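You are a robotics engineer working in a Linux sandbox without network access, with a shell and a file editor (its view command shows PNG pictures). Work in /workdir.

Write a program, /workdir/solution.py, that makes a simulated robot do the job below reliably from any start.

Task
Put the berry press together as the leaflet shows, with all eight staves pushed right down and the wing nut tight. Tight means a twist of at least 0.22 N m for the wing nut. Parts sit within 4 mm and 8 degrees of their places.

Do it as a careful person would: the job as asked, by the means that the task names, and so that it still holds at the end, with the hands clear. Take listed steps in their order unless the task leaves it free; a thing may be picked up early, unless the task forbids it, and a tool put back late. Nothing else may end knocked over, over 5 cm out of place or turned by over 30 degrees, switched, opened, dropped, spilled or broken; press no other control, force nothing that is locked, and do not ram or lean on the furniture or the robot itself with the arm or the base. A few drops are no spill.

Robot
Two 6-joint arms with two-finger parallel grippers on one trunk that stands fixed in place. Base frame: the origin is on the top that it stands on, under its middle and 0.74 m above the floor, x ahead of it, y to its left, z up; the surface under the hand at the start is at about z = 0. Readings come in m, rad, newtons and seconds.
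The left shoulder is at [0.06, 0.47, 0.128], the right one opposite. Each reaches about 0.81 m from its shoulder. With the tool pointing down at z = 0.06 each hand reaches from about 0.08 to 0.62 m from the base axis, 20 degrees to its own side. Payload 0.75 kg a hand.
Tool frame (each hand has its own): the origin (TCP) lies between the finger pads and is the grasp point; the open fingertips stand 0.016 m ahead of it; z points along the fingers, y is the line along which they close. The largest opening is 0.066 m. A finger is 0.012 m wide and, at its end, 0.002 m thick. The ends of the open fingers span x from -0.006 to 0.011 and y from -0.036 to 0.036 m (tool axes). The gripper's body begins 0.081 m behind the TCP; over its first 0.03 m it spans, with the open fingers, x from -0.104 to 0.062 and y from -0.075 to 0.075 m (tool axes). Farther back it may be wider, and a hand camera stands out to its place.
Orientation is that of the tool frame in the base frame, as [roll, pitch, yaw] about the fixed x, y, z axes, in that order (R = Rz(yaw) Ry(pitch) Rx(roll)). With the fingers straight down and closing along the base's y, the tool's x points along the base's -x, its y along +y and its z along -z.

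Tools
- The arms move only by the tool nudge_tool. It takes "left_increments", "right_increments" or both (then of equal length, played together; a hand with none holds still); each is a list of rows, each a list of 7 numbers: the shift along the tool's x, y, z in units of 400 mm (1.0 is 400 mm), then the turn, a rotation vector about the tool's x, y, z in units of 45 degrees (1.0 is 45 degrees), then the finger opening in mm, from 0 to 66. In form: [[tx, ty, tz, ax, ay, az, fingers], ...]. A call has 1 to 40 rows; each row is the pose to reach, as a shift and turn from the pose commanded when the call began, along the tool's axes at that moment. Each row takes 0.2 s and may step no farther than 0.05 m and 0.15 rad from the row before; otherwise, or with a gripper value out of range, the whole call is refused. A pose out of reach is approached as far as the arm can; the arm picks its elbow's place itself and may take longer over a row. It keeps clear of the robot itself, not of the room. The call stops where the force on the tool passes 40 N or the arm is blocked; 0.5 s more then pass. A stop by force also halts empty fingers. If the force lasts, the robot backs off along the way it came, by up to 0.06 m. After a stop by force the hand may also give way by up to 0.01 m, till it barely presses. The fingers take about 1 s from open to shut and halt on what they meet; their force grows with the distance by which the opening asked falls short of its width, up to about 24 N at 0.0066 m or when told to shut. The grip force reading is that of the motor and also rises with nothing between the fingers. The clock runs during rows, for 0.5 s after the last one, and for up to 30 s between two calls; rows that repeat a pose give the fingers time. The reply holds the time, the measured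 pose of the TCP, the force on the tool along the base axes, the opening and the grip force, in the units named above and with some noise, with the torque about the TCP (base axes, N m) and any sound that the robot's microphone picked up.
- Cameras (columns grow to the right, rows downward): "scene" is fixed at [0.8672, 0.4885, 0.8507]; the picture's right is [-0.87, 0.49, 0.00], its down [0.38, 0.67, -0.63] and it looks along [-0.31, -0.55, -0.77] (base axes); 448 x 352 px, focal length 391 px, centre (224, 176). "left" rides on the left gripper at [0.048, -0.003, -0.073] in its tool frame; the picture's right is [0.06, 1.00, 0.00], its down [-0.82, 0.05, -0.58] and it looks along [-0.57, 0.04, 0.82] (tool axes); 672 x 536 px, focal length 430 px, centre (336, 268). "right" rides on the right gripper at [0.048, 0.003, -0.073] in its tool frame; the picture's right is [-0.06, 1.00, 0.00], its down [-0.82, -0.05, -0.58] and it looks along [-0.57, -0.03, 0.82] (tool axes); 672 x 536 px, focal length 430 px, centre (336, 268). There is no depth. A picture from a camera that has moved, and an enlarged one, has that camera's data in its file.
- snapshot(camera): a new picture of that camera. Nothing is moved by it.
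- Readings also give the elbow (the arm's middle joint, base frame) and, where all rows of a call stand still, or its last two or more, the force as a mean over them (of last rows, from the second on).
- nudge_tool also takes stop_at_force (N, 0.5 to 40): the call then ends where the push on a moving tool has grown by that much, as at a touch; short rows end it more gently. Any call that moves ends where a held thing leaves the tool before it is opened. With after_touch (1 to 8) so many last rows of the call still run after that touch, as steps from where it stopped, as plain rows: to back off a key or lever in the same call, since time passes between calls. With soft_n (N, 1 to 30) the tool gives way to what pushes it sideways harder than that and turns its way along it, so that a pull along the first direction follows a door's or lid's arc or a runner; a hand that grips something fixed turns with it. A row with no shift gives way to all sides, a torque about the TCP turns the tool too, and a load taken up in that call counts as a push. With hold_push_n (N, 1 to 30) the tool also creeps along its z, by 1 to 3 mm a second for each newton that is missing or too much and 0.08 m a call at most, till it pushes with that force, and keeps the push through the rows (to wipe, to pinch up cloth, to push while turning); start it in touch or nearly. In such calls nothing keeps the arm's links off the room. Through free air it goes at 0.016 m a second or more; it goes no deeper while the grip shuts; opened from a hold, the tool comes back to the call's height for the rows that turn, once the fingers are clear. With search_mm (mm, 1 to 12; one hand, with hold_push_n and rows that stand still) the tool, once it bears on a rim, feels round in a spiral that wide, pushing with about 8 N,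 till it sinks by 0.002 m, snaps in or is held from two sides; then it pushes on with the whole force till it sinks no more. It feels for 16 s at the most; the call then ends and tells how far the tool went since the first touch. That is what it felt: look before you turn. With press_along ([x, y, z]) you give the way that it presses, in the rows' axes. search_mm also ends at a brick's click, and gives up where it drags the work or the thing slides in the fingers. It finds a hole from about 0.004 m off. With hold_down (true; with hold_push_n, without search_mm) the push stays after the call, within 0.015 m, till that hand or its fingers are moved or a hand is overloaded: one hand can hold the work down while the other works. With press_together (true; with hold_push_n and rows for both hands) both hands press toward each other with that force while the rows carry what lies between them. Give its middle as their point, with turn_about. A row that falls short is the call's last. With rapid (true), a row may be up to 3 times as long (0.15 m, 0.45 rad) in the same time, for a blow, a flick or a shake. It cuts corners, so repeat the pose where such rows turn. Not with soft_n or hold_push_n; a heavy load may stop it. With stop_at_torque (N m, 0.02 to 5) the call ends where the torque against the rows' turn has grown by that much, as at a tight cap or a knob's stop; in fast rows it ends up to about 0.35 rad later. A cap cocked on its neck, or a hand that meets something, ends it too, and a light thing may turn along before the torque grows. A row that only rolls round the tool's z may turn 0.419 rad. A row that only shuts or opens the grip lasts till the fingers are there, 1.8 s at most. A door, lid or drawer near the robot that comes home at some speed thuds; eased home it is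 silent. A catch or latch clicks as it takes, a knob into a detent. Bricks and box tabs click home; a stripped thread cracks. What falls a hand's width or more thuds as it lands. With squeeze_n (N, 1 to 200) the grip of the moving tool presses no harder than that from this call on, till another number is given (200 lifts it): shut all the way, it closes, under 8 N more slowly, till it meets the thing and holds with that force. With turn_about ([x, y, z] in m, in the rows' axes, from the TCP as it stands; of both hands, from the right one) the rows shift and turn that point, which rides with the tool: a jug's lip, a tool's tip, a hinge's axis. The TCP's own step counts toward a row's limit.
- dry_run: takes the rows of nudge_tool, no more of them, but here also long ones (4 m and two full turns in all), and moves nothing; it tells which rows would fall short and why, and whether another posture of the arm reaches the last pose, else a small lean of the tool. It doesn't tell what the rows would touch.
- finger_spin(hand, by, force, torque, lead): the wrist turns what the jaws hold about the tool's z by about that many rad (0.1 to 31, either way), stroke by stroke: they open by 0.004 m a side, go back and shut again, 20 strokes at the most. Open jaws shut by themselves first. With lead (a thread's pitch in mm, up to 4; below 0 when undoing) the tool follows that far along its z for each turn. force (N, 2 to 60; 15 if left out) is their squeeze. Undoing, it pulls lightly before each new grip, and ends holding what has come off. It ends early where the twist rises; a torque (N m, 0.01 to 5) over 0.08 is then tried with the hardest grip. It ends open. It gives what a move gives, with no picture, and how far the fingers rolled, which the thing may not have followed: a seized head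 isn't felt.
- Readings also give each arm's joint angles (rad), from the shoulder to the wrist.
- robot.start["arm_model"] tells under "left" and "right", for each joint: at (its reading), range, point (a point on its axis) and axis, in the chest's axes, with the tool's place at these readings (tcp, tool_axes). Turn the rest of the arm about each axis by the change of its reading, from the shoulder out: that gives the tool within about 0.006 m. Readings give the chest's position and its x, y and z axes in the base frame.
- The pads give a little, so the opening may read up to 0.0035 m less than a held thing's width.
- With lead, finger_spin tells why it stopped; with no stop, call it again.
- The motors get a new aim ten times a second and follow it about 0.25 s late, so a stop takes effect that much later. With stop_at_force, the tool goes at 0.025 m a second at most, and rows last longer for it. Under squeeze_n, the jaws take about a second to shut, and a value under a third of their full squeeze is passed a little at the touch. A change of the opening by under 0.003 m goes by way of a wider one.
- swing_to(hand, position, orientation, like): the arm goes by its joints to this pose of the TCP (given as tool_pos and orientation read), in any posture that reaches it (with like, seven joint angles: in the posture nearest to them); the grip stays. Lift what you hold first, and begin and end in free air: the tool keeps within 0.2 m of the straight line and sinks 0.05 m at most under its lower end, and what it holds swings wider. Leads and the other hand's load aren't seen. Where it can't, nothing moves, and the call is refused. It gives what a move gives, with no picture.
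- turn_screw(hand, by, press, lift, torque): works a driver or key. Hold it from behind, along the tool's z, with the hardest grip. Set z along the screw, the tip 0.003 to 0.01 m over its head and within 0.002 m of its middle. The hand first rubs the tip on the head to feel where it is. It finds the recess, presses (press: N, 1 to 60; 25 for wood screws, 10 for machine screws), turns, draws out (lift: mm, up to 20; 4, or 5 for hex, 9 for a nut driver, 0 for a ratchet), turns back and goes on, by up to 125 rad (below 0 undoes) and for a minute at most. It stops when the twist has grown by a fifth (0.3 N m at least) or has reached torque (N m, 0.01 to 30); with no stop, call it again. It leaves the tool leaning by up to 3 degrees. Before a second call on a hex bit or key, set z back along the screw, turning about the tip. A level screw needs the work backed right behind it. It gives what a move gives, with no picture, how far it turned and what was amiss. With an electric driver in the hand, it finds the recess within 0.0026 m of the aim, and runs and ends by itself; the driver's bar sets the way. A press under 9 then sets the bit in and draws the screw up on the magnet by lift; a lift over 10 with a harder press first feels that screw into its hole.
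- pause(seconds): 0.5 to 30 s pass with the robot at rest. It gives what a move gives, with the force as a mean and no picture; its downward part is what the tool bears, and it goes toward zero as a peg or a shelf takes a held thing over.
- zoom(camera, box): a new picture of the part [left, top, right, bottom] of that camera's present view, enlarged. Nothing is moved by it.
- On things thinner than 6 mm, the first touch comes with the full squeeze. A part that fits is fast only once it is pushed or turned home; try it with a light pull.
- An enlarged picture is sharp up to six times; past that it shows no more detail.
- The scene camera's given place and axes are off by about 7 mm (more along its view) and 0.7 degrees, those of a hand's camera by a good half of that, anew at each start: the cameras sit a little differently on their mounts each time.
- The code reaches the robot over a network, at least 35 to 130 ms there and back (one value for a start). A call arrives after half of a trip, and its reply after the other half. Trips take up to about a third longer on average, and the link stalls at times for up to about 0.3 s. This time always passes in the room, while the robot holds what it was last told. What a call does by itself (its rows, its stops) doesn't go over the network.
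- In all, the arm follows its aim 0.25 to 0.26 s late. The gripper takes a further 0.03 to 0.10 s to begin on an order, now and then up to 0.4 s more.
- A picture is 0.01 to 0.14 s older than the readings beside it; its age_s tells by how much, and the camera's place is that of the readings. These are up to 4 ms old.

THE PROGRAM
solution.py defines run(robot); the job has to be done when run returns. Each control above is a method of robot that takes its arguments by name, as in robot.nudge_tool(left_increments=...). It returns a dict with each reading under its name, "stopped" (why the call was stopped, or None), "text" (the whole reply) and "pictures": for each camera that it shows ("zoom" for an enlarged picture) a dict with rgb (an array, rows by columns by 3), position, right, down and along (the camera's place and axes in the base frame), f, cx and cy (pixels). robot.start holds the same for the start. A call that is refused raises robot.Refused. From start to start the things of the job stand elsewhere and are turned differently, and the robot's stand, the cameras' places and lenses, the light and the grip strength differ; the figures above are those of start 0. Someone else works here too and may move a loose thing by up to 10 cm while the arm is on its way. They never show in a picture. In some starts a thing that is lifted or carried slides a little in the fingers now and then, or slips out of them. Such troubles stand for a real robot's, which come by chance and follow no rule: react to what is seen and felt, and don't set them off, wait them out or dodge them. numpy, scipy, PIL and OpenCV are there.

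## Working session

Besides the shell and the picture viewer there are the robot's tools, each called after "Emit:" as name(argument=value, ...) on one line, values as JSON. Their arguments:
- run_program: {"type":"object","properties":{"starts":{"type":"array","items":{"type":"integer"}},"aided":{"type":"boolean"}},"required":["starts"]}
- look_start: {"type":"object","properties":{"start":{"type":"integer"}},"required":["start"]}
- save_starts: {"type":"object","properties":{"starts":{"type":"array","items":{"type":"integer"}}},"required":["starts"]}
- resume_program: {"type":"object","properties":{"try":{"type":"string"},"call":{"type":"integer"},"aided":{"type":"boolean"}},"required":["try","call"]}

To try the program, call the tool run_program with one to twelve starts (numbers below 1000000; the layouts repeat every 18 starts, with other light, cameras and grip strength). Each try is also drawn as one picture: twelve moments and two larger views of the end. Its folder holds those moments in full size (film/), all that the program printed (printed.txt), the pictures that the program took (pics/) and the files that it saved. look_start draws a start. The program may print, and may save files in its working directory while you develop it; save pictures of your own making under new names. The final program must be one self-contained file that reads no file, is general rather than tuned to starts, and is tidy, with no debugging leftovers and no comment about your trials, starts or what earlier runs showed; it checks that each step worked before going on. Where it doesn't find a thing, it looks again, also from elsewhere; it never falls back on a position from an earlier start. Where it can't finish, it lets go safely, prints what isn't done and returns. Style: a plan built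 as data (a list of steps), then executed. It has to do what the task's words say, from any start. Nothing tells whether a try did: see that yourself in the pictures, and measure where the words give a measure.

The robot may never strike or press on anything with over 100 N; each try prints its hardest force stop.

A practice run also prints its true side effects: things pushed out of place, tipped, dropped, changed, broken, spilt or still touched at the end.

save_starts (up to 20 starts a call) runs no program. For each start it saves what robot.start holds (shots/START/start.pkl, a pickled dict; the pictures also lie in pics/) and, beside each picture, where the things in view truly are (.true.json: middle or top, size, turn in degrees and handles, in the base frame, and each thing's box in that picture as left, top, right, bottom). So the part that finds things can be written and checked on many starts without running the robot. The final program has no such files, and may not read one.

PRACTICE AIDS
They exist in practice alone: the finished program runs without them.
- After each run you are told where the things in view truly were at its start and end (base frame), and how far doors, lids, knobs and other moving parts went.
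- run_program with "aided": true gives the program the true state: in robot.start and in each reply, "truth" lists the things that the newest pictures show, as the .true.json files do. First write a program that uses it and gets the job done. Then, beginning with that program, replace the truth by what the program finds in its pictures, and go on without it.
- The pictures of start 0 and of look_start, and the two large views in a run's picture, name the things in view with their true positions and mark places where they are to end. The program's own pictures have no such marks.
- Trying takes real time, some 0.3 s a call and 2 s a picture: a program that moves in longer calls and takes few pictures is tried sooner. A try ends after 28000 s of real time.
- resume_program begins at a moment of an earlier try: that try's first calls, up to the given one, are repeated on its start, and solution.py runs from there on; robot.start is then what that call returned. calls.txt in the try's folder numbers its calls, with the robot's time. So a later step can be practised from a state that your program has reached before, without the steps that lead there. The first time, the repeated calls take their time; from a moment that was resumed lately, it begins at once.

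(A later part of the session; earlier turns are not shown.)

```bash
cd /workdir && cat src/j_*.py src/h_*.py
```

```text
# ---------------------------------------------------------------- moving things about

HOVER = 25 * MM
LIFTS = [(height, True) for height in (0, 0.05, 0.1, 0.17, 0.27)] + [(0.14, False), (0.28, False)]


class Handling(World):
    """Carrying, picking, putting down and searching, with either arm."""

    def clearance(self, arm, q, obstacles, opening=None):
        bodies = arm.bodies(q, max(arm.width, arm.opening) if opening is None else opening)
        if arm.held:
            bodies.append((arm.held.shape, bodies[2][1] @ arm.held.local))
        return min(obstacles.gap(bodies), obstacles.height(bodies))

    def route(self, arm, goal):
        """Goals that lead the arm to other joint angles, over whatever is in between; None if there is no way."""
        obstacles = self.obstacles(arm, arm.held)
        ends = [(self.clearance(arm, q, obstacles), arm.pose_at(q)) for q in (arm.q, goal)]

        def is_free(q, growth, ample):
            away = [step_between(T, arm.pose_at(q)) for _, T in ends]
            need = min(gap - 2.5 * MM + growth * (norm(s[:3]) + 0.1 * norm(s[3:])) for (gap, _), s in zip(ends, away))
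            return self.clearance(arm, q, obstacles) >= min(need, ample)

        @functools.cache
        def is_open(a, b, room):
            return a == b or all(is_free(q, *room) for q in arm.sweep(np.array(a), np.array(b), 0.02))

        lifts = sorted(itertools.product(LIFTS, LIFTS), key=lambda pair: sum(height + (not straight) for height, straight in pair))
        for room, (first, last) in itertools.product(((0.08, 22 * MM), (0.01, 10 * MM)), lifts):
            corners = [tuple(q) for q in (arm.q, arm.raised(arm.q, *first), arm.raised(goal, *last), goal)]
            if all(is_open(*corners[k:k + 2], room) for k in (0, 2, 1)):
                legs = [np.array(leg) for leg in itertools.pairwise(corners) if leg[0] != leg[1]]
                return [q for a, b in legs for q in arm.sweep(a, b, 0.03 if arm.held else 0.042)]
        return None

    def other(self, arm):
        return self.arms[arm is self.arms[0]]

    def travel(self, arm, T, direction=-EZ, insist=True):
        """Takes the tool to T by a free way, arriving along a direction; the other hand, if empty, may have to give way."""
        if not arm.in_step:
            arm.regain_step()
        arrival = arm.run_up(T, direction)
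        way = self.route(arm, arrival[0])
        if way is None and insist and not self.other(arm).held:
            self.rest(self.other(arm), insist=False)
            way = self.route(arm, arrival[0])
        if way is None:
            arm.balks.append(T[:3, 3])
            raise Trouble(f"the {arm.name} arm finds no free way")
        arm.follow(way + arrival[1:])

    def rest(self, arm, insist=True):
        """Folds the arm away at its own side of the table."""
        T = pose(arm.shoulder + [0.25, 0.03 * arm.side, 0.15], DOWN)
        if norm(arm.position - T[:3, 3]) > 0.04:
            self.travel(arm, T, insist=insist)

    def make_way(self, arm):
        self.rest(self.other(arm))

    def withdraw(self, arm, *offsets):
        """Moves the tool off in a straight line, by the first of the offsets that is within reach."""
        for offset in offsets:
            if arm.joints_for(moved(arm.pose_at(arm.goal), offset)) is not None:
                goals = arm.onward(offset, 12 * MM)
                arm.follow(goals + goals[-1:], free=False)
                return
        arm.follow(arm.sweep(arm.goal, arm.raised(arm.goal, 0.05), 0.015), free=False)

    # ---- looking for things

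    def survey_poses(self, arm, place):
        """Poses from which the hand's camera looks down at a place, the steepest first."""
        heading = heading_of(place - arm.shoulder)
        for distance, pitch in itertools.product((0.3, 0.38), np.arange(-15, 36, 10) * DEG):
            axes = turn(EZ, heading) @ turn(EY, -pitch) @ pose(axes=DOWN)
            sight = arm.mount[:3, 3] + distance * np.array([-np.sin(17 * DEG), 0, np.cos(17 * DEG)])
            T = pose(place - axes[:3, :3] @ sight, axes)
            q = arm.joints_for(T, 0.1)
            if q is not None and self.clearance(arm, q, self.obstacles(arm, arm.held)) > 25 * MM:
                yield T

    def inspect(self, arm, place, without=(), landmarks=3):
        """Brings the hand's camera over a place and takes a picture; None if it cannot get there."""
        T = next(self.survey_poses(arm, place), None)
        if T is None:
            return None
        self.travel(arm, T)
        return self.look(arm, without, landmarks)

    def nearest_arm(self, place):
        return min(self.arms, key=lambda arm: norm(arm.shoulder - place) + 9 * bool(arm.held))

    def glance(self, things):
        """Looks with the scene camera for lost things near where they last were."""
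        for thing in things:
            if thing.seen and not thing.found:
                self.discover(self.zoom(thing.position, 0.3), self.scene, self.cells(thing.position, 0.11), [thing])

    def search(self, things):
        """Looks for things that are not found, farther and farther afield and from more sides."""
        def missing():
            return [thing for thing in things if not thing.found]

        self.glance(things)
        if missing():
            for arm in self.arms:
                self.rest(arm)
            self.discover(self.mosaic(self.cells()), self.scene, self.cells(), missing())
        grid = apply(self.board.pose, [[x, y, 0] for y in (0.27, -0.33, -0.02) for x in (-0.1, 0.08)])
        kin = [t.position for t in self.things if t.found and t.parent is None and any(t.kind is m.kind for m in missing())]
        likely = [t.position for t in missing() if t.seen] + ([np.mean(kin, 0)] if kin else [])
        offsets = np.array([[0, 0, 0], [0.04, 0.08, 0], [-0.04, -0.08, 0]])
        near = [(0, place + offset) for offset in offsets for place in likely]
        afield = [(leniency, place + offset) for leniency, offset in zip((0, 0, 0.1), offsets) for place in grid]
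        for leniency, place in near + afield + [(0.1, place) for place in likely]:
            if not missing():
                return
            arm = self.nearest_arm(place)
            self.make_way(arm)
            view = self.inspect(arm, place * [1, 1, 0])
            if view:
                self.discover(view, arm.camera, self.cells(place, 0.2), missing(), leniency)
        if missing():
            raise Trouble(f"the {missing()[0].kind.name} is not to be found")

    def sight(self, arm, thing, shifted=2 * MM):
        """Learns with the hand's camera just where a loose thing is; False if it is not where it was."""
        view = self.look(arm, [thing])
        lost = [t for t in self.things if not t.found and t.parent is None and norm((t.position - thing.position)[:2]) < 0.15]
        self.discover(view, arm.camera, self.cells(thing.position, 0.06), lost)
        thing.loosen(spread_of(np.array([shifted, shifted, 0.5 * MM]), np.array([1, 1, 3]) * DEG))
        is_seen, ray = self.see(view, arm.camera, thing, 0.5), self.scene.position - thing.position
        raised = [moved(thing.pose, rise * MM) for rise in (6 * ray / ray[2], 12 * ray / ray[2], 8 * EZ) if thing.kind is not PAN]
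        if raised and self.rematch(view, arm.camera, thing, raised, spread_of(4 * MM, np.array([8, 8, 3]) * DEG)):
            is_seen = thing.propped = True
        if is_seen:
            self.ground(thing)
            return True
        thing.found = False
        self.discover(view, arm.camera, self.cells(thing.position, 0.11), [thing])
        return False

    def take_stock(self):
        """Looks whether the loose things still lie where they did, and finds anew those that plainly do not."""
        things = [t for t in self.things if t.found and t.parent is None and t.kind is not PAN]
        view = self.mosaic([t.position for t in things]) if things else None
        for thing in things:
            match = self.match(view, self.scene, thing, [thing.body], self.bodies([thing]), spread_of(1.5 * MM, 2 * DEG))
            thing.found = match.count <= 50 or match.score >= 0.3
        self.glance([t for t in self.things if t.parent is None and t.kind is not PAN])

    # ---- holding things

    def shut_on(self, arm, thing, spot):
        """Shuts the fingers on a thing, which comes to lie square and midway between them."""
        T, opening = thing.pose, arm.opening
        arm.set_opening(0)
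        if not -4.5 * MM < arm.width - spot.width < 2.5 * MM:
            width = arm.width
            arm.set_opening(opening)
            self.withdraw(arm, -STAND_OFF * arm.pose[:3, 2])
            thing.loosen(spread_of(np.array([4, 4, 1]) * MM, np.array([2, 2, 8]) * DEG))
            thing.found = thing.parent is not None
            raise Trouble(f"the fingers missed the {thing.kind.name}, shutting to {width / MM:.0f} mm")
        tool, centre, across = arm.pose, apply(T, spot.centre), T[:3, :3] @ spot.across
        y = tool[:3, 1]
        squared = pose(centre - y * (y @ (centre - tool[:3, 3])), aligning(across * np.sign(across @ y), y)) @ pose(-centre)
        thing.put(squared @ T, spread_of(np.array([1.5, 0.6, 1.5]) * MM, np.array([1.5, 3, 1.5]) * DEG, tool), arm)
        arm.held, arm.hold, arm.source, thing.propped = thing, spot, None, False

    def see_held(self, view, arm, swing=2 * DEG):
        """Learns how the held thing lies in the fingers, where it may have slid or swung; False if it is not made out."""
        thing, tool = arm.held, arm.pose
        pivot = pose(apply(thing.pose, arm.hold.centre))
        about = carry(pivot[:3, 3], thing.position)

        def slip(size, angle):
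            return size ** 2 * about @ spread_of(np.array([1, 0.2, 1]) * MM, np.array([0.2, 1, 0.2]) * angle, tool) @ about.T

        thing.loosen(slip(0.2, swing))
        is_seen = self.see(view, arm.camera, thing, 0.3 if thing.kind is NUT else 0.42, (slip(1.5, swing), slip(6, 2 * DEG)))
        swung = [pivot @ turn(tool[:3, 1], angle * DEG) @ inv(pivot) @ thing.pose for angle in (-45, -30, -15, 15, 30, 45)]
        if self.rematch(view, arm.camera, thing, swung, spread_of(np.array([4, 1, 4]) * MM, np.array([1.5, 6, 1.5]) * DEG, tool)):
            raise Trouble(f"the {thing.kind.name} has swung round in the fingers")
        return is_seen

    def let_go(self, arm, wider, parent=None):
        thing, arm.held = arm.held, None
        thing.attach(parent)
        arm.set_opening(arm.hold.width + wider)

    def close_in(self, arm, T):
        """Moves the open fingers in along their length, to T."""
        near, back, trim = T @ shift(z=-0.45 * STAND_OFF), T @ shift(z=-6 * MM), arm.trim.copy()
        arm.follow(arm.line(arm.pose_at(arm.goal), near, 12 * MM) + arm.line(near, T, 6 * MM) + [arm.must_reach(T)])
        if (T[:3, 3] - arm.position) @ T[:3, 2] < 7.5 * MM and norm(arm.position - T[:3, 3]) > 2 * MM:
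            arm.follow(arm.line(T, back) + arm.line(back, T, 2.5 * MM))
        if norm(arm.position - T[:3, 3]) > 7 * MM:
            arm.trim = trim
            arm.balks.append(T[:3, 3])
            self.withdraw(arm, -STAND_OFF * T[:3, 2])
            raise Trouble(f"the {arm.name} fingers did not get to their place")

    def pick(self, arm, thing, grasp):
        arm.opening = grasp.opening
        planned = thing.pose @ grasp.tool
        self.travel(arm, planned @ shift(z=-STAND_OFF), planned[:3, 2])
        if not self.sight(arm, thing):
            arm.balks.append(planned[:3, 3])
            raise Trouble(f"the {thing.kind.name} is not where it was")
        grasp = free_grasp(arm, thing, replace(grasp, pinch=replace(grasp.pinch, give=4 * MM)), self.obstacles(arm, thing), -1 * MM)
        if grasp is None or norm(step_between(thing.pose @ grasp.tool @ shift(z=-STAND_OFF), arm.pose)[:3]) > 25 * MM:
            raise Trouble(f"the {thing.kind.name} lies otherwise than it seemed")
        self.close_in(arm, thing.pose @ grasp.tool)
        self.shut_on(arm, thing, grasp.pinch)
        arm.source = arm.pose
        self.withdraw(arm, 45 * MM * EZ, 30 * MM * (EZ - arm.pose[:3, 2]))

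    def put_down(self, arm, goal):
        """Sets the held thing on the table with the pose goal, which may be tilted so that it falls flat."""
        thing = arm.held
        self.travel(arm, moved(goal @ inv(thing.local), HOVER * EZ))
        self.see_held(self.look(arm), arm)
        T = goal @ inv(thing.local)
        obstacles, opening = self.obstacles(arm, thing), arm.hold.width + 14 * MM
        T = moved(T, -EZ * min(obstacles.height([(thing.shape, moved(goal, 0.03 * EZ))]) - 0.029,
                               obstacles.height(hand_bodies(moved(T, 0.03 * EZ), opening)) - 0.03))
        arm.follow(arm.line(arm.pose_at(arm.goal), T, 6 * MM) + [arm.must_reach(T)], free=False)
        self.let_go(arm, 14 * MM)
        thing.left_at.append(thing.position)
        self.withdraw(arm, -STAND_OFF * T[:3, 2], STAND_OFF * EZ)
        flat = self.fallen_flat(thing.kind, thing.pose)
        doubt = 2 * MM + norm(rotvec(inv(flat) @ thing.pose)) * thing.shape.radius / 3
        thing.put(flat, spread_of(np.array([doubt, doubt, 0.5 * MM]), np.array([1, 1, 5]) * DEG))
        self.sight(arm, thing)

    def fallen_flat(self, kind, T):
        """Where a thing that is let go at T comes to lie, tipping over its lowest edge."""
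        up = max((sign * T[:3, :3] @ kind.rests[0][2, :3] for sign in (1, -1)), key=lambda v: v[2])
        fall, corners = aligning(up if up[2] > 0.5 else unit(EZ - up[2] * up), EZ), apply(T, kind.shape.corners)
        foot = corners[corners[:, 2] < corners[:, 2].min() + 2 * MM].mean(0)
        place, flat = foot + fall @ (T[:3, 3] - foot), fall @ T[:3, :3]
        return pose([*place[:2], self.level(place) + kind.height(flat)], flat)


# ---------------------------------------------------------------- the table and what is on it

KIT = {PAN: 1, CAGE: 1, STAVE: 8, TUBE: 1, PLATE: 1, BLOCK: 2, COLLAR: 1, NUT: 1}
SURE_MATCH = {PAN: 0.4, CAGE: 0.45, STAVE: 0.6, TUBE: 0.56, PLATE: 0.5, BLOCK: 0.62, COLLAR: 0.65, NUT: 0.5}


class Obstacles:
    """Points on everything that a moving arm must keep off, and the board and table under them."""

    def __init__(self, bodies, board):
        self.points = np.vstack([apply(T, shape.skin) for shape, T in bodies])
        self.board = board

    def gap(self, bodies, far=0.03):
        centre = bodies[0][1][:3, 3]
        near = self.points[np.abs(self.points - centre).max(1) < 0.26]
        return min(shape.distance(T, self.points if shape in LINKS else near, far) for shape, T in bodies)

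    def height(self, bodies):
        points = np.vstack([apply(T, shape.skin) for shape, T in bodies if shape not in LINKS])
        points = points[points[:, 2] < points[:, 2].min() + BOARD_TOP]
        return min(points[:, 2].min(), np.maximum(beyond_board(self.board, points), points[:, 2] - BOARD_TOP).min())


class World:
    def __init__(self, robot):
        self.robot, self.belief = robot, Belief()
        self.arms = [Arm(robot, self.belief, name) for name in ("left", "right")]
        self.overview = View.of(robot.start["pictures"]["scene"])
        self.scene = Frame(self.belief, None, self.overview.camera,
                           spread_of(np.array([7, 7, 11]) * MM, 0.7 * DEG, self.overview.camera))
        self.board = Frame(self.belief, None, np.eye(4), np.zeros((6, 6)))
        self.leaflet = np.eye(4)
        self.things = [Thing(self.belief, kind) for kind, number in KIT.items() for _ in range(number)]

    def all(self, kind):
        return [thing for thing in self.things if thing.kind is kind]

    def bodies(self, without=()):
        """Everything known but the board, less some things and arms."""
        bodies = [thing.body for thing in self.things if thing.found and thing not in without]
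        return bodies + [b for arm in self.arms if arm not in without for b in arm.bodies()] + [(LEAFLET, self.leaflet)]

    def obstacles(self, *without):
        return Obstacles(self.bodies(without), self.board.pose)

    def level(self, points, inset=0.0):
        return BOARD_TOP * (beyond_board(self.board.pose, points) < -inset)

    # ---- pictures

    def zoom(self, point, size):
        """An enlarged picture from the scene camera of so large a neighbourhood of a point."""
        view = self.overview
        view.camera = self.scene.pose
        whole = np.array([view.width, view.height])
        box = np.round(whole * np.clip(size * view.f / norm(point - view.eye) / view.height, 1 / 6, 1))
        low = np.clip(np.round(view.project(point) - box / 2), 0, whole - box)
        return self.enlarged(low, low + box)

    def enlarged(self, low, high):
        reply = self.robot.zoom(camera="scene", box=[int(x) for x in (*low, *high)])
        view = View.of(reply["pictures"]["zoom"])
        view.camera = self.scene.pose
        return view

    def mosaic(self, places, times=4):
        """One large picture of the places, made of enlarged ones."""
        small = self.overview
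        small.camera = self.scene.pose
        size = np.array([small.width, small.height])
        rgb = cv2.resize(small.rgb, None, fx=times, fy=times, interpolation=cv2.INTER_CUBIC)
        mask = np.ones(rgb.shape[:2], bool)
        pixels = small.project([p + [*corner, z] for p in places for corner in centred(CELL, CELL) / 1.5 for z in (0, 0.05)])
        for tile in np.unique(pixels[small.shows(pixels)] * times // size, axis=0).astype(int):
            (u, v), (width, height) = tile * size, size
            picture = self.enlarged(tile * size // times, (tile + 1) * size // times).rgb
            rgb[v:v + height, u:u + width] = cv2.resize(picture, (int(width), int(height)))
            mask[v + 3:v + height - 3, u + 3:u + width - 3] = False
        return View(rgb, small.f * times, (small.centre + 0.5) * times - 0.5, self.scene.pose, mask)

    # ---- learning from pictures

    def doubt(self, camera, frame):
        """How the frame's pose, as the camera sees it, depends on the belief's errors."""
        return frame.rates() - carry(camera.position, frame.position) @ camera.rates()

    def match(self, view, camera, frame, bodies, others, slack=0.0, guess=np.zeros(6)):
        """Fits bodies that move with a frame to a view, within the doubt about that frame and some slack."""
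        view.camera = camera.pose
        rates, ray = self.doubt(camera, frame), frame.position - view.eye
        across = 0.12 * MM + 0.25 * norm(ray) / view.f
        noise = spread_of(np.array([across, across, 0.005 * norm(ray)]), across / bodies[0][0].radius, aligning(EZ, ray))
        before = rates @ self.belief.spread @ rates.T + noise + slack
        found = fit(view, bodies, frame.position, before, others, guess)
        return replace(found, score=found.score * (found.count >= 30), before=before)

    def learn(self, camera, frame, found):
        self.belief.absorb(self.doubt(camera, frame), found.before, found.step, 0.997 * found.spread + 0.003 * found.before)

    def observe(self, view, camera, frame, bodies, others, slack=0.0, least=0.42):
        """Learns from a match if it is good enough."""
        found = self.match(view, camera, frame, bodies, others, slack)
        if found.score >= least:
            self.learn(camera, frame, found)
        return found.score >= least

    def see(self, view, camera, thing, least=0.42, slips=(), group=None, learn=True):
        """Learns where a thing is, by itself or by a group of things that move with it.

        Slips are the spreads, small to large, by which it may have moved; a move has to match clearly better.
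        """
        group = group or [thing] + [other for other in self.things if other.parent is thing and thing.kind is CAGE]
        scene = view, camera, thing, [t.body for t in group], self.bodies(group)
        best, moved_by = self.match(*scene), np.zeros((6, 6))
        for number, slip in enumerate(slips):
            if number == 0 or best.score < least + 0.08:
                other = self.match(*scene, slip)
                if other.score > best.score + 0.04:
                    best, moved_by = other, slip
        if best.score >= least and (learn or moved_by.any()):
            thing.loosen(moved_by)
            self.learn(camera, thing, best)
        return best.score >= least

    def rematch(self, view, camera, thing, guesses, spread):
        """Tries quite other poses for a thing that matches poorly, and takes one that is clearly better; False if none is."""
        others, parent = self.bodies([thing]), thing.parent
        least = max(0.6, self.match(view, camera, thing, [thing.body], others).score + 0.12)
        fits = [(fit(view, [(thing.shape, T)], T[:3, 3], spread, others), T) for T in guesses if least < 0.85]
        better = [(found.score, nudged(T, found.step)) for found, T in fits if found.score > least and found.count >= 30]
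        if better:
            thing.put(max(better, key=lambda pair: pair[0])[1], spread / 2, camera)
            thing.attach(parent)
            self.see(view, camera, thing)
        return bool(better)

    def in_sight(self, view, without=()):
        """The things that stand in a view, the nearest first."""
        things = [t for t in self.things if t.found and t not in without and t.parent not in self.arms
                  and (t.position - view.eye) @ view.camera[:3, 2] > 0.03 and view.shows(view.project([t.position]), 20)[0]]
        return sorted(things, key=lambda t: norm(t.position - view.eye))

    def look(self, arm, without=(), landmarks=2):
        """A picture from a hand, with that hand's pose set right by the things that show in it."""
        view = arm.snapshot()
        if not arm.fingers_seen:
            arm.fingers_seen = self.see_fingers(view, arm)
        things = self.in_sight(view, without)
        if things:
            rates = self.doubt(arm.camera, things[0])[:3]
            if np.trace(rates @ self.belief.spread @ rates.T) > (7 * MM) ** 2:
                bodies = [t.body for t in things] + [(BOARD, self.board.pose)]
                self.observe(view, arm.camera, things[0], bodies, self.bodies(things), spread_of(1.5 * MM, 0.5 * DEG), 0.3)
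        for thing in [t for t in things if not t.fitted or t.kind is CAGE][:landmarks]:
            self.see(view, arm.camera, thing, 0.55)
        view.camera = arm.camera.pose
        return view

    def see_fingers(self, view, arm):
        """Learns how a hand's camera sits on its mount, if both fingers show clearly."""
        scene = view, arm.camera, arm, hand_bodies(arm.pose, arm.width)[:2], [], spread_of(0.4 * MM, 0.3 * DEG)
        best = self.match(*scene)
        for offset in (0 * EZ, *(sign * 8 * MM * axis for axis in view.camera[:3, 1:3].T for sign in (1, -1))):
            best = max(best, self.match(*scene, best.step + np.r_[offset, 0, 0, 0]), key=lambda match: match.score)
        if best.score > 0.67:
            self.learn(arm.camera, arm, best)
        return best.score > 0.67

    def ground(self, thing):
        """Learns from the fact that a loose thing rests on the board or the table, unless it is propped on another."""
        if thing.propped:
            return
        T = thing.pose
        up = max((sign * T[:3, :3] @ rest[2, :3] for rest in thing.kind.rests for sign in (1, -1)), key=lambda v: v[2])
        if thing.kind.fold == 0 and abs(T[2, 2]) < 0.7:
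            up = unit(EZ - T[2, 2] * T[:3, 2])
        edge = abs(beyond_board(self.board.pose, thing.position))
        tilt = rotvec(aligning(up, EZ))
        if norm(tilt) < (12 if edge > thing.shape.radius else 4) * DEG and edge > 12 * MM:
            drop = self.level(thing.position) + thing.kind.height(rot(tilt) @ T[:3, :3]) - T[2, 3]
            self.belief.measure(thing.rates()[2:5], np.r_[drop, tilt[:2]], [0.3 * MM, 0.3 * DEG, 0.3 * DEG])
        else:
            skin = apply(T, thing.shape.skin)
            self.belief.measure(thing.rates()[2:3], np.r_[(self.level(skin, 5 * MM) - skin[:, 2]).max()], [2.5 * MM])

    # ---- finding things

    def find_board(self):
        """Finds the board ahead of the robot and the leaflet behind it, in the scene camera's picture."""
        view, hands = self.overview, [b for arm in self.arms for b in arm.bodies()]

        def best(shape, guesses, spread):
            view.camera = self.scene.pose
            fits = [(fit(view, [(shape, T)], T[:3, 3], spread, hands), T) for T in guesses]
            match, T = max(fits, key=lambda pair: pair[0].score * pair[0].count ** 0.3)
            if match.score < 0.3:
                raise Trouble("the board and the leaflet are not to be seen")
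            T = nudged(T, match.step)
            return pose([*T[:2, 3], 0], turn(EZ, heading_of(T[:, 0])))

        guesses = [shift(x, y) for x in np.arange(0.42, 0.63, 0.04) for y in np.arange(-0.1, 0.11, 0.05)]
        board = best(BOARD, guesses, spread_of(np.array([20, 25, 10]) * MM, np.array([0.6, 0.6, 2.5]) * DEG))
        self.board.put(board, spread_of(np.array([30, 30, 0.1]) * MM, np.array([0.02, 0.02, 2]) * DEG))
        self.observe(view, self.scene, self.board, [(BOARD, board)], hands, least=0.3)
        guesses = [self.board.pose @ shift(-0.23, y) for y in np.arange(-0.16, 0.17, 0.08)]
        self.leaflet = best(LEAFLET, guesses, spread_of(np.array([15, 30, 1]) * MM, np.array([0.3, 0.3, 6]) * DEG))

    def cells(self, centre=None, within=0.0):
        """The middles of the squares in which the table is searched."""
        board = self.board.pose
        places = apply(board, [[x, y, 0] for x in (np.arange(5) - 2.75) * CELL for y in (np.arange(10) - 4.5) * CELL])
        places[:, 2] = (BOARD_TOP + self.level(places, 0.03)) / 2
        if centre is not None:
            places = places[np.abs(places - centre)[:, :2].max(1) < within + CELL / 2]
        return list(places)

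    def discover(self, view, camera, places, things, leniency=0.0):
        """Searches places in a view for those of the things that are not found yet."""
        for large in (True, False, False):
            missing = [t for t in things if not t.found and (t.kind.twins > 1) == large]
            if not missing:
                continue
            view.camera = camera.pose
            known = self.bodies()
            wanted = {kind: sum(t.kind is kind for t in missing) for kind in dict.fromkeys(t.kind for t in missing)}
            matches = spot(covered(view, known), wanted, self.board.pose, places, known)
            taken = [outline_of(view, *t.body) for t in self.in_sight(view) if t.kind.twins == 1]
            seen_from, count = view.camera, len(taken)
            for score, kind, T in sorted(matches, key=lambda m: -m[0] - 3 * m[1].shape.radius):
                thing = next((t for t in missing if t.kind is kind and not t.found), None)
                view.camera = seen_from
                outline = outline_of(view, kind.shape, T)
                T = camera.pose @ inv(seen_from) @ T
                wedged = kind is STAVE and self.obstacles(*self.arms).gap([(kind.shape, T)]) < 4 * MM
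                if (thing and score > SURE_MATCH[kind] + (0.05 if wedged else -leniency)
                        and all(shared(outline, other) < 0.45 for other in taken)):
                    taken.append(outline)
                    self.note(view, camera, thing, T)
            if len(taken) == count and not large:
                return

    def note(self, view, camera, thing, T):
        """Takes a thing as found at T in a view."""
        view.camera, ray = camera.pose, T[:3, 3] - camera.position
        if thing.kind is PAN and thing.seen:
            T = best_twin(view, PAN, T, self.bodies(), board_tint(view, self.board.pose), thing.pose)
        thing.put(T, spread_of(np.array([3 * MM, 3 * MM, 3 * MM + 0.01 * norm(ray)]), 4 * DEG, aligning(EZ, ray)), camera)
        thing.attach(None)
        thing.seen, thing.found, thing.propped = True, True, False
        self.see(view, camera, thing, 0.3)
        self.ground(thing)
```

```bash
cd /workdir && sed -n 1,400p src/k_*.py
```

```text
# ---------------------------------------------------------------- putting the press together

WORKING_REACH = 0.475
ROLL_END = 2.8
TIGHT = 0.33                  # N m as read, which includes the wrist's friction
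MOST_SLANT = {CAGE: 4 * DEG, TUBE: 4 * DEG, NUT: 4 * DEG, PLATE: 31 * DEG, BLOCK: 31 * DEG, COLLAR: 31 * DEG}


@dataclass(eq=False)
class Seat:
    """Where a part belongs: a pose in the frame of the pan or the cage."""
    kind: Kind
    base: Kind
    local: np.ndarray
    entry: float              # how high above its seat it meets the mouth that it has to go into or over
    thing: Thing = None
    hold: tuple = None        # the tool's pose in the part's frame as it was let go, and the pinch
    twist: float = 0.0        # the most that the part has borne there


def on_spindle(kind, bottom, yaw=0.0):
    return Seat(kind, PAN, shift(z=bottom + kind.height(UPRIGHT)) @ turn(EZ, yaw), SPINDLE_TOP - bottom)


def in_slot(number):
    return Seat(STAVE, CAGE, turn(EZ, number * np.pi / 4) @ shift(SLOT_RADIUS, 0, 10 * MM), 60 * MM)


def to_segment(points, a, b):
    """How far points lie from the way from a to b, seen from above."""
    points, way = (points - a)[..., :2], (b - a)[:2]
    return np.linalg.norm(points - np.clip(points @ way / (way @ way + 1e-9), 0, 1)[..., None] * way, axis=-1)


class Assembly(Handling):
    def __init__(self, robot):
        super().__init__(robot)
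        self.pan, self.cage = self.all(PAN)[0], self.all(CAGE)[0]
        self.helper, self.builder = self.arms
        self.site = self.meeting = None

    def loose(self, kind=None):
        return [t for t in self.things if not t.fitted and t is not self.pan and kind in (None, t.kind)]

    def survey(self):
        """Finds the parts, and learns how each hand truly stands."""
        self.find_board()
        for arm in self.arms:
            self.rest(arm)
        self.discover(self.mosaic(self.cells()), self.scene, self.cells(), self.things)
        staves = [t.position for t in self.all(STAVE) if t.found]
        if not staves or not self.pan.found:
            self.search([self.pan, self.all(STAVE)[0]])
            staves = [t.position for t in self.all(STAVE) if t.found]
        self.helper, self.builder = sorted(self.arms, key=lambda arm: norm(arm.shoulder - np.mean(staves, 0)))
        for arm, place in ((self.helper, np.mean(staves, 0)), (self.builder, self.pan.position + 0.1 * self.builder.side * EY)):
            view = self.inspect(arm, place * [1, 1, 0], landmarks=5)
            if view:
                self.discover(view, arm.camera, self.cells(place, 0.2), self.things)
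            self.rest(arm)
        self.search(self.things)

    # ---- room to work

    def standing(self, thing):
        """What a hand has to mind as it gets a thing, the arms aside."""
        return self.obstacles(thing, *self.arms)

    def hinders(self, kind, points, site):
        """Whether a thing with these points would be in the way of the pan, or of a hand beside the press."""
        start, spout = self.pan.position, self.pan.pose[:3, :3] @ [0, -0.09, 0]
        for offset, radius, height in ((0 * spout, PAN_RADIUS + 10 * MM, 0), (spout, 35 * MM, 32 * MM)):
            way = to_segment(points, start + offset, site + offset)
            nearing = way < to_segment(points, start + offset, start + offset) - 2 * MM
            if ((way < radius) & nearing & (points[:, 2] > height)).any():
                return True
        return kind is not CAGE and norm((points.mean(0) - site)[:2]) < 0.15

    def is_gettable(self, thing, obstacles, arms=None):
        return any(next(free_grasps(arm, thing, obstacles, lambda g: release_pose(thing.kind, g.held) is not None, (24, 24, 48)), None)
                   for arm in arms or self.arms)

    def choose_site(self):
        """A place on the board where the builder reaches all round the press, and what must be moved beforehand."""
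        options, leaflet = [], Obstacles([(LEAFLET, self.leaflet)], self.board.pose)
        for x, y in itertools.product(np.arange(-0.09, 0.091, 0.015), np.arange(-0.33, 0.331, 0.015)):
            site = apply(self.board.pose, [x, y, BOARD_TOP])
            if 0.36 < norm((site - self.builder.shoulder)[:2]) < WORKING_REACH:
                blockers = [t for t in self.loose() if self.hinders(t.kind, apply(t.pose, t.shape.corners), site)]
                cramped = sum(not self.works_at(self.builder, site + [*p, 0.07], leaflet) for p in circle(0.06, 6))
                cost = 0.5 * norm(site - self.pan.position) + 0.12 * len(blockers) + 1.5 * max(0, 0.22 - abs(site[1]))
                options.append((cost + 0.5 * cramped, site, blockers))
        late = [t for t in self.loose() if t.kind not in (STAVE, CAGE) and self.is_gettable(t, leaflet)]
        choices, is_movable = [], functools.cache(lambda thing: self.is_gettable(thing, self.standing(thing)))
        for _, self.site, blockers in sorted(options, key=lambda option: option[0])[:80:3]:
            if all(self.free_spots(thing, self.builder) for thing in blockers):
                later = Obstacles([(PRESS, shift(*self.site)), (LEAFLET, self.leaflet)], self.board.pose)
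                blockers += [t for t in late if t not in blockers and not self.is_gettable(t, later)]
                movable = list(filter(is_movable, blockers))
                choices.append((len(blockers) - len(movable), self.site, movable))
                if len(movable) == len(blockers):
                    break
        if not choices:
            raise Trouble("there is no room to work in")
        _, self.site, movable = min(choices, key=lambda choice: choice[0])
        return sorted(movable, key=lambda thing: -thing.shape.radius)

    def works_at(self, arm, spot, obstacles):
        """Whether an arm has the reach and the room to point straight down at a spot."""
        T = pose(spot + 0.03 * EZ, turn(EZ, heading_of(spot - arm.shoulder)) @ pose(axes=DOWN))
        joints = [arm.joints_for(moved(T, rise * EZ), 0.1) for rise in (0, STAND_OFF)]
        return all(q is not None for q in joints) and obstacles.gap(arm.bodies(joints[0])[3:]) > 12 * MM

    def free_spots(self, thing, taker):
        """Level places [(cost, point)] with room round them; the best are where the taker reaches from straight above."""
        radius = {CAGE: 66 * MM, TUBE: 13 * MM}.get(thing.kind, thing.shape.radius)
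        grid = np.array([[x, y, 0] for x in np.arange(-0.42, 0.14, 0.015) for y in np.arange(-0.54, 0.55, 0.015)])
        spots = apply(self.board.pose, grid[np.abs(grid[:, 1]) + radius < 0.575])
        reaches = np.linalg.norm((spots - taker.shoulder)[:, :2], axis=1)
        outside, obstacles = beyond_board(self.board.pose, spots), self.standing(thing)
        others = obstacles.points
        gaps = KDTree(others[:, :2]).query(spots[:, :2])[0] - radius
        tall = KDTree(others[others[:, 2] > 0.08, :2]).query(spots[:, :2])[0]
        usable = (reaches > 0.17 + radius) & (gaps > 18 * MM) & ((outside > radius + 0.01) | (outside < -0.5 * radius - 0.012))
        to_site = np.linalg.norm(spots - self.site, axis=1)
        costs = (0.5 * np.linalg.norm(spots - thing.position, axis=1) + 0.3 * to_site + 4 * np.maximum(0, 0.055 - gaps)
                 + 3 * np.maximum(0, 0.13 - tall) + 3 * np.maximum(0, 0.33 - reaches) + 2 * np.maximum(0, reaches - 0.54)
                 + sum(0.5 * (np.linalg.norm((spots - p)[:, :2], axis=1) < 0.04) for p in thing.left_at))
        ring = np.c_[circle(radius + 6 * MM, 12), np.full(12, 0.05)]
        free = [k for k in np.argsort(costs) if usable[k] and not self.hinders(thing.kind, spots[k] + ring, self.site)]
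        for rank, k in enumerate(free):
            if rank > 150 or not self.works_at(taker, spots[k], obstacles):
                costs[k] += 0.2 + 1.5 * to_site[k]
        return [(costs[k], spots[k] + EZ * self.level(spots[k])) for k in sorted(free, key=lambda k: costs[k])]

    def table_plan(self, arm, thing, held, width, spots, suits=lambda goal: True, leeway=0.0):
        """The best (cost, pose) in which an arm that holds a thing like this can let go of it at one of the spots."""
        way, obstacles = release_pose(thing.kind, held), self.standing(thing)
        if way is None:
            return None
        reach = 0.6 + HAND * norm((way @ held)[:2, 2])
        way = moved(way, self.fallen_flat(thing.kind, way)[:3, 3] * [-1, -1, 0])

        def goals(spacing):
            near = []
            for cost, p in spots:
                if (len(near) < 14 and norm((p - arm.shoulder)[:2]) < reach - 0.025 and not arm.balks_near(p, 0.08)
                        and all(norm(p - n) > spacing for _, n in near)):
                    near.append((cost, p))
            return [(3 * cost, shift(*p + EZ * (thing.kind.height(way) + 3 * MM)) @ turn(EZ, yaw) @ way)
                    for cost, p in near for yaw in np.arange(24) * 15 * DEG]

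        def fits(goal, bodies):
            beyond = [arm.joints_for(T, 0.05) for T in (goal @ held @ shift(z=-STAND_OFF), moved(goal @ held, 0.042 * EZ))]
            return (obstacles.gap(bodies) > 9 * MM - leeway and obstacles.gap([(thing.shape, goal)]) > 12 * MM - leeway
                    and obstacles.height(bodies) > -leeway
                    and all(q is not None and obstacles.gap(arm.bodies(q, width)) > 9 * MM - leeway for q in beyond)
                    and not self.hinders(thing.kind, apply(goal, thing.shape.corners), self.site) and suits(goal))

        plans = (best_goal(arm, held, width + 14 * MM, goals(spacing), (0, 0.042), fits) for spacing in (25 * MM, 80 * MM))
        return next(filter(None, plans), None)

    def set_aside(self, arm, taker):
        """Puts what an arm holds on the table so that the taker can get at it, if need be by way of the taker's hand."""
        thing, checks = arm.held, itertools.count()

        def suits(goal):
            there = SimpleNamespace(kind=thing.kind, shape=thing.shape, pose=self.fallen_flat(thing.kind, goal))
            return next(checks) < 12 and self.is_gettable(there, self.standing(thing), [taker])

        task = arm, thing, inv(thing.local), arm.hold.width, self.free_spots(thing, taker)
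        plan = self.table_plan(*task, suits)
        if plan is None and arm is self.helper and taker is self.builder and not taker.held and self.hand_over():
            self.rest(arm)
            return self.set_aside(taker, taker)
        plan = plan or self.table_plan(*task) or self.table_plan(*task, leeway=6 * MM)
        if plan is None and arm.source is None:
            raise Trouble(f"there is no place to put the {thing.kind.name} down")
        self.put_down(arm, plan[1] if plan else arm.source @ thing.local)

    def empty_hands(self, arms):
        for arm in arms:
            if arm.held:
                self.set_aside(arm, self.builder)

    def relay(self, thing, taker):
        """Moves a thing towards where the taker gets it from straight above, the right way up and out of the way."""
        spots, options = self.free_spots(thing, taker), []
        for arm in self.arms:
            tried = set()

            def style(grasp):
                return round(slant(thing.kind, grasp.held) / (15 * DEG)), grasp.held[2, 0] > 0

            for grasp in free_grasps(arm, thing, self.standing(thing),
                                     lambda g: style(g) not in tried and release_pose(thing.kind, g.held) is not None):
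                tried.add(style(grasp))
                plan = self.table_plan(arm, thing, grasp.held, grasp.pinch.width, spots)
                if plan:
                    on_its_side = abs(plan[1][2, :3] @ thing.kind.rests[0][2, :3]) < 0.5
                    options.append((plan[0] + 0.5 * grasp.cost + 3 * on_its_side, arm, grasp))
        if not options:
            return self.push(thing)
        _, arm, grasp = min(options, key=lambda option: option[0])
        self.make_way(arm)
        self.pick(arm, thing, grasp)
        self.set_aside(arm, taker)

    def pushing_poses(self, arm, thing, path, obstacles):
        """Poses that lead the shut fingertips down and along a path beside a thing, as upright as can be; or None."""
        outward, own = heading_of(path[0] - arm.shoulder), Obstacles([thing.body], None)
        points = np.c_[np.array(path)[:, :2], np.full(len(path), self.level(np.array(path), -8 * MM).max() + 3 * MM)]
        points = np.vstack([points[0] + HOVER * EZ, points])
        for pitch, swing in itertools.product(np.arange(10, 65, 3) * DEG, np.array([0, 12, -12, 24, -24, 45, -45, 70, -70]) * DEG):
            tool = turn(EZ, outward + swing) @ turn(EY, -pitch) @ pose(axes=DOWN) @ shift(-PAD_MIDDLE, 0, -FINGER_TIP)
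            poses = [moved(tool, point + 6 * MM * np.sin(pitch) * EZ) for point in points]
            joints = list(itertools.takewhile(lambda q: q is not None, (arm.joints_for(T, 0.02) for T in poses)))
            if (len(joints) == len(poses) and own.gap(hand_bodies(poses[1], 0)) > 3 * MM
                    and all(self.clearance(arm, q, obstacles, 0) > 2 * MM for q in joints[1::3])):
                return poses
        return None

    def push_plan(self, thing):
        """The arm and the stroke that best bring a thing to where it can be taken hold of."""
        obstacles, options = self.standing(thing), []
        outside = max(beyond_board(self.board.pose, thing.position), -thing.shape.radius) + 8 * MM
        strokes = [(path, poses[-1], slanted) for path, poses, slanted in pushes(thing.kind, thing.pose)
                   if beyond_board(self.board.pose, poses[-1][:3, 3]) < outside
                   and all(obstacles.gap([(thing.shape, T)]) > 3 * MM and obstacles.height([(thing.shape, T)]) > -3 * MM
                           for T in poses[4::3])]
        for arm in self.arms:
            ranked = sorted((stretch(arm, thing.kind, end) + 0.01 * abs(slanted), k) for k, (path, end, slanted) in enumerate(strokes)
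                            if norm(path[1] - arm.shoulder) < 0.79)
            tried = ((cost, self.pushing_poses(arm, thing, strokes[k][0], obstacles), strokes[k][1]) for cost, k in sample(ranked, 120))
            for cost, poses, end in itertools.islice((plan for plan in tried if plan[1]), 16):
                is_enough = self.is_gettable(SimpleNamespace(kind=thing.kind, shape=thing.shape, pose=end), obstacles)
                options.append((cost - is_enough, arm, poses, end))
                if is_enough:
                    break
        if not options:
            raise Trouble(f"neither hand can get at the {thing.kind.name}")
        return min(options, key=lambda option: option[0])[1:]

    def push(self, thing):
        """Slides a thing that no hand can take hold of along with the shut fingertips."""
        arm, poses, end = self.push_plan(thing)
        start = thing.position
        self.make_way(arm)
        arm.opening = 30 * MM
        vantages = [poses[0] @ shift(z=-back) for back in (0.04, 0.02, 0)]
        self.travel(arm, next(vantage for vantage in vantages if arm.joints_for(vantage, 0.01) is not None))
        if not self.sight(arm, thing) or norm(thing.position - start) > 8 * MM:
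            raise Trouble(f"the {thing.kind.name} is not where it was")
        arm.set_opening(0)
        poses = [moved(T, (thing.position - start) * [1, 1, 0]) for T in poses]
        goals = [q for a, b in itertools.pairwise(poses) for q in arm.line(a, b, 4 * MM)]
        self.travel(arm, poses[0])
        arm.follow(goals, free=False)
        self.withdraw(arm, HOVER * EZ - 0.04 * poses[0][:3, 2], HOVER * EZ)
        thing.put(end, spread_of(np.array([6, 6, 1]) * MM, np.array([1, 1, 12]) * DEG))
        arm.set_opening(30 * MM)
        self.sight(arm, thing)

    def towing_poses(self, arm, end, heading):
        """Poses that point one way and hold the spindle while the pan slides to an end; None if there are none."""
        obstacles, poses, last = self.standing(self.pan), [], 0
        for place in np.linspace(self.pan.position, end, 8):
            for pitch in sorted(np.arange(20, 80, 2) * DEG, key=lambda pitch: abs(pitch - last)):
                axes = turn(EZ, heading) @ turn(EY, -pitch) @ pose(axes=DOWN)
                T = shift(*place) @ tool_at(SPINDLE, axes[:3, 2], axes[:3, 1])
                q = arm.joints_for(T, 0.08)
                if q is not None and abs(q[3]) < 1.7 and obstacles.gap(arm.bodies(q, 45 * MM)) > 9 * MM:
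                    break
            else:
                return None
            poses.append(T)
            last = pitch
        return poses

    def tow(self, arm, poses):
        """Slides the pan along by its spindle."""
        pan, start = self.pan, self.pan.position
        self.make_way(arm)
        arm.opening = 45 * MM
        self.travel(arm, poses[0] @ shift(z=-STAND_OFF), poses[0][:3, 2])
        if not self.sight(arm, pan) or norm(pan.position - start) > 20 * MM:
            raise Trouble("the pan is not where it was")
        self.close_in(arm, moved(poses[0], pan.position - start))
        arm.set_opening(0)
        if arm.width < 6 * MM:
            raise Trouble("the fingers missed the spindle")
        grip = apply(inv(arm.pose), pan.position + SPINDLE.centre)
        goals = [q for a, b in itertools.pairwise([arm.pose_at(arm.goal), *poses[1:]]) for q in arm.line(a, b)]
        for _ in range(4):
            arm.follow(goals + goals[-1:], free=False)
            short = (poses[-1][:3, 3] - arm.position) * [1, 1, 0]
            if not 10 * MM < norm(short) < 60 * MM or arm.joints_for(moved(arm.pose_at(arm.goal), short)) is None:
                break
            goals = arm.onward(0.8 * short)
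        arm.relax()
        stands = pose([*apply(arm.pose, grip)[:2], BOARD_TOP], pan.pose)
        arm.set_opening(45 * MM)
        self.withdraw(arm, -0.07 * arm.pose[:3, 2])
        pan.put(stands, spread_of(np.array([4, 4, 0.3]) * MM, np.array([0.3, 0.3, 15]) * DEG))
        self.rest(arm)
        pan.found = False
        self.search([pan])

    def bring_pan(self):
        """Clears the way and slides the pan to the site; where the builder cannot get at it, the helper brings it nearer."""
        self.empty_hands(self.arms)
        self.search(self.things)
        for thing in self.choose_site():
            self.search([thing])
            self.relay(thing, self.builder)
        if self.pan_is_near():
            return
        start, swings = self.pan.position, np.array([-8, 0, *range(10, 81, 10)]) * DEG
        for arm, share in [(self.builder, 1)] + [(self.helper, share) for share in (0.6, 0.45, 0.3, 0.15)]:
            for heading in heading_of(start - arm.shoulder) - arm.side * swings:
                poses = self.towing_poses(arm, start + share * (self.site - start), heading)
                if poses:
                    return self.tow(arm, poses)
        raise Trouble("the pan is out of reach")

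    def pan_is_near(self):
        return self.pan.found and norm((self.pan.position - self.site)[:2]) < 20 * MM

    # ---- getting a part into the builder's hand

    def base_of(self, seat):
        return self.all(seat.base)[0]

    def seat_plan(self, seat, thing, held, width):
        """The best of the seat's equal poses for a thing held like this, and how far above it the hand must let go."""
        base, obstacles = self.base_of(seat).pose, self.standing(thing)
        top = SPINDLE_TOP - PAN_FLOOR + 5 * MM if seat.kind is CAGE else seat.entry
        for drop in np.array({TUBE: (12, 16, 20, 24), CAGE: (0, 4, 6, 8), NUT: (6,)}.get(seat.kind, (0,))) * MM:
            goals = [(0, moved(base @ seat.local @ like, drop * EZ)) for like in seat.kind.likes()]
            goals = [(cost, goal) for cost, goal in goals if (goal @ held)[2, 2] < (-0.985 if seat.kind is NUT else -0.7)]
            plan = best_goal(self.builder, held, width + 7 * MM, goals, (0, top + 25 * MM - drop),
                             lambda _, bodies: obstacles.gap(bodies) > 1.2 * MM)
            if plan:
                return inv(base) @ moved(plan[1], -drop * EZ), drop
        return None

    def direct_grasp(self, seat, thing):
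        upright = free_grasps(self.builder, thing, self.standing(thing), lambda g: slant(thing.kind, g.held) < MOST_SLANT[thing.kind])
        return next((g for g in itertools.islice(upright, 30) if self.seat_plan(seat, thing, g.held, g.pinch.width)), None)

    def fetch(self, seat):
        """Gets a part for the seat into the builder's hand, by way of the table if it must."""
        self.empty_hands([self.helper])
        self.search(self.loose(seat.kind))
        thing = min(self.loose(seat.kind), key=lambda t: norm(t.position - self.builder.shoulder))
        for _ in range(5):
            self.search([thing])
            grasp = self.direct_grasp(seat, thing)
            if grasp:
                self.make_way(self.builder)
                return self.pick(self.builder, thing, grasp)
            self.relay(thing, self.builder)
        raise Trouble(f"the {thing.kind.name} cannot be taken the right way")

    def make_out(self, view, arm, swing=2 * DEG):
        """Learns how the held thing lies in the fingers; if that is not to be seen, the thing goes back on the table."""
        thing = arm.held
        if not self.see_held(view, arm, swing) and not self.see_held(arm.snapshot(), arm):
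            self.set_aside(arm, self.helper if thing.kind is STAVE else self.builder)
            raise Trouble(f"the {thing.kind.name} was not to be made out in the fingers")

    def meeting_poses(self, held, taken):
        """Poses for a thing between the hands, with the builder's tool slanting down to it from its own side."""
        across = -self.builder.side
        side = unit(cross(held[:3, 2], taken[:3, 2]))
        for heading, tilt in itertools.product(np.array([45, 65, 85]) * DEG, np.array([40, 50]) * DEG):
            along = np.array([np.cos(heading) * np.sin(tilt), across * np.sin(heading) * np.sin(tilt), -np.cos(tilt)])
            level = unit(cross(along, EZ))
            axes = np.c_[along, level, cross(along, level)] @ np.array([taken[:3, 2], side, cross(taken[:3, 2], side)])
            for roll in (0, 0.35, -0.35, np.pi, np.pi + 0.35, np.pi - 0.35):
                turned = rot(along * roll) @ axes
                if turned[2] @ held[:3, 2] < -0.4:
                    for x, y, z in itertools.product(np.arange(0.38, 0.59, 0.04), np.arange(-0.12, 0.13, 0.04), (0.12, 0.16, 0.2)):
                        yield pose([x, across * y, z], turned)

    def meeting_plan(self, thing, held, width):
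        """Where the helper can hold a thing out, and the builder's pose and pinch on it; the last place used is liked best."""
        room, ways = self.standing(thing), ways_to_take(thing.kind, held, width)
        for batch in (ways[:2], ways[2:10:2], ways[10:60:8]):
            options = []
            for spot, taken in batch:
                for T in self.meeting_poses(held, taken):
                    joints = [self.helper.joints_for(T @ held, 0.15)]
                    if joints[0] is not None:
                        joints += [self.builder.joints_for(T @ taken @ shift(z=-back), 0.15) for back in (0, STAND_OFF)]
                    if all(q is not None for q in joints):
                        strain = sum(0.4 * abs(q[3]) + 3 * max(0, 0.55 - q[4]) + 0.1 * abs(q[5]) + 3 * max(0, 0.8 - q[2]) for q in joints)
                        familiar = 0 if self.meeting is None else 5 * norm(T[:3, 3] - self.meeting)
```

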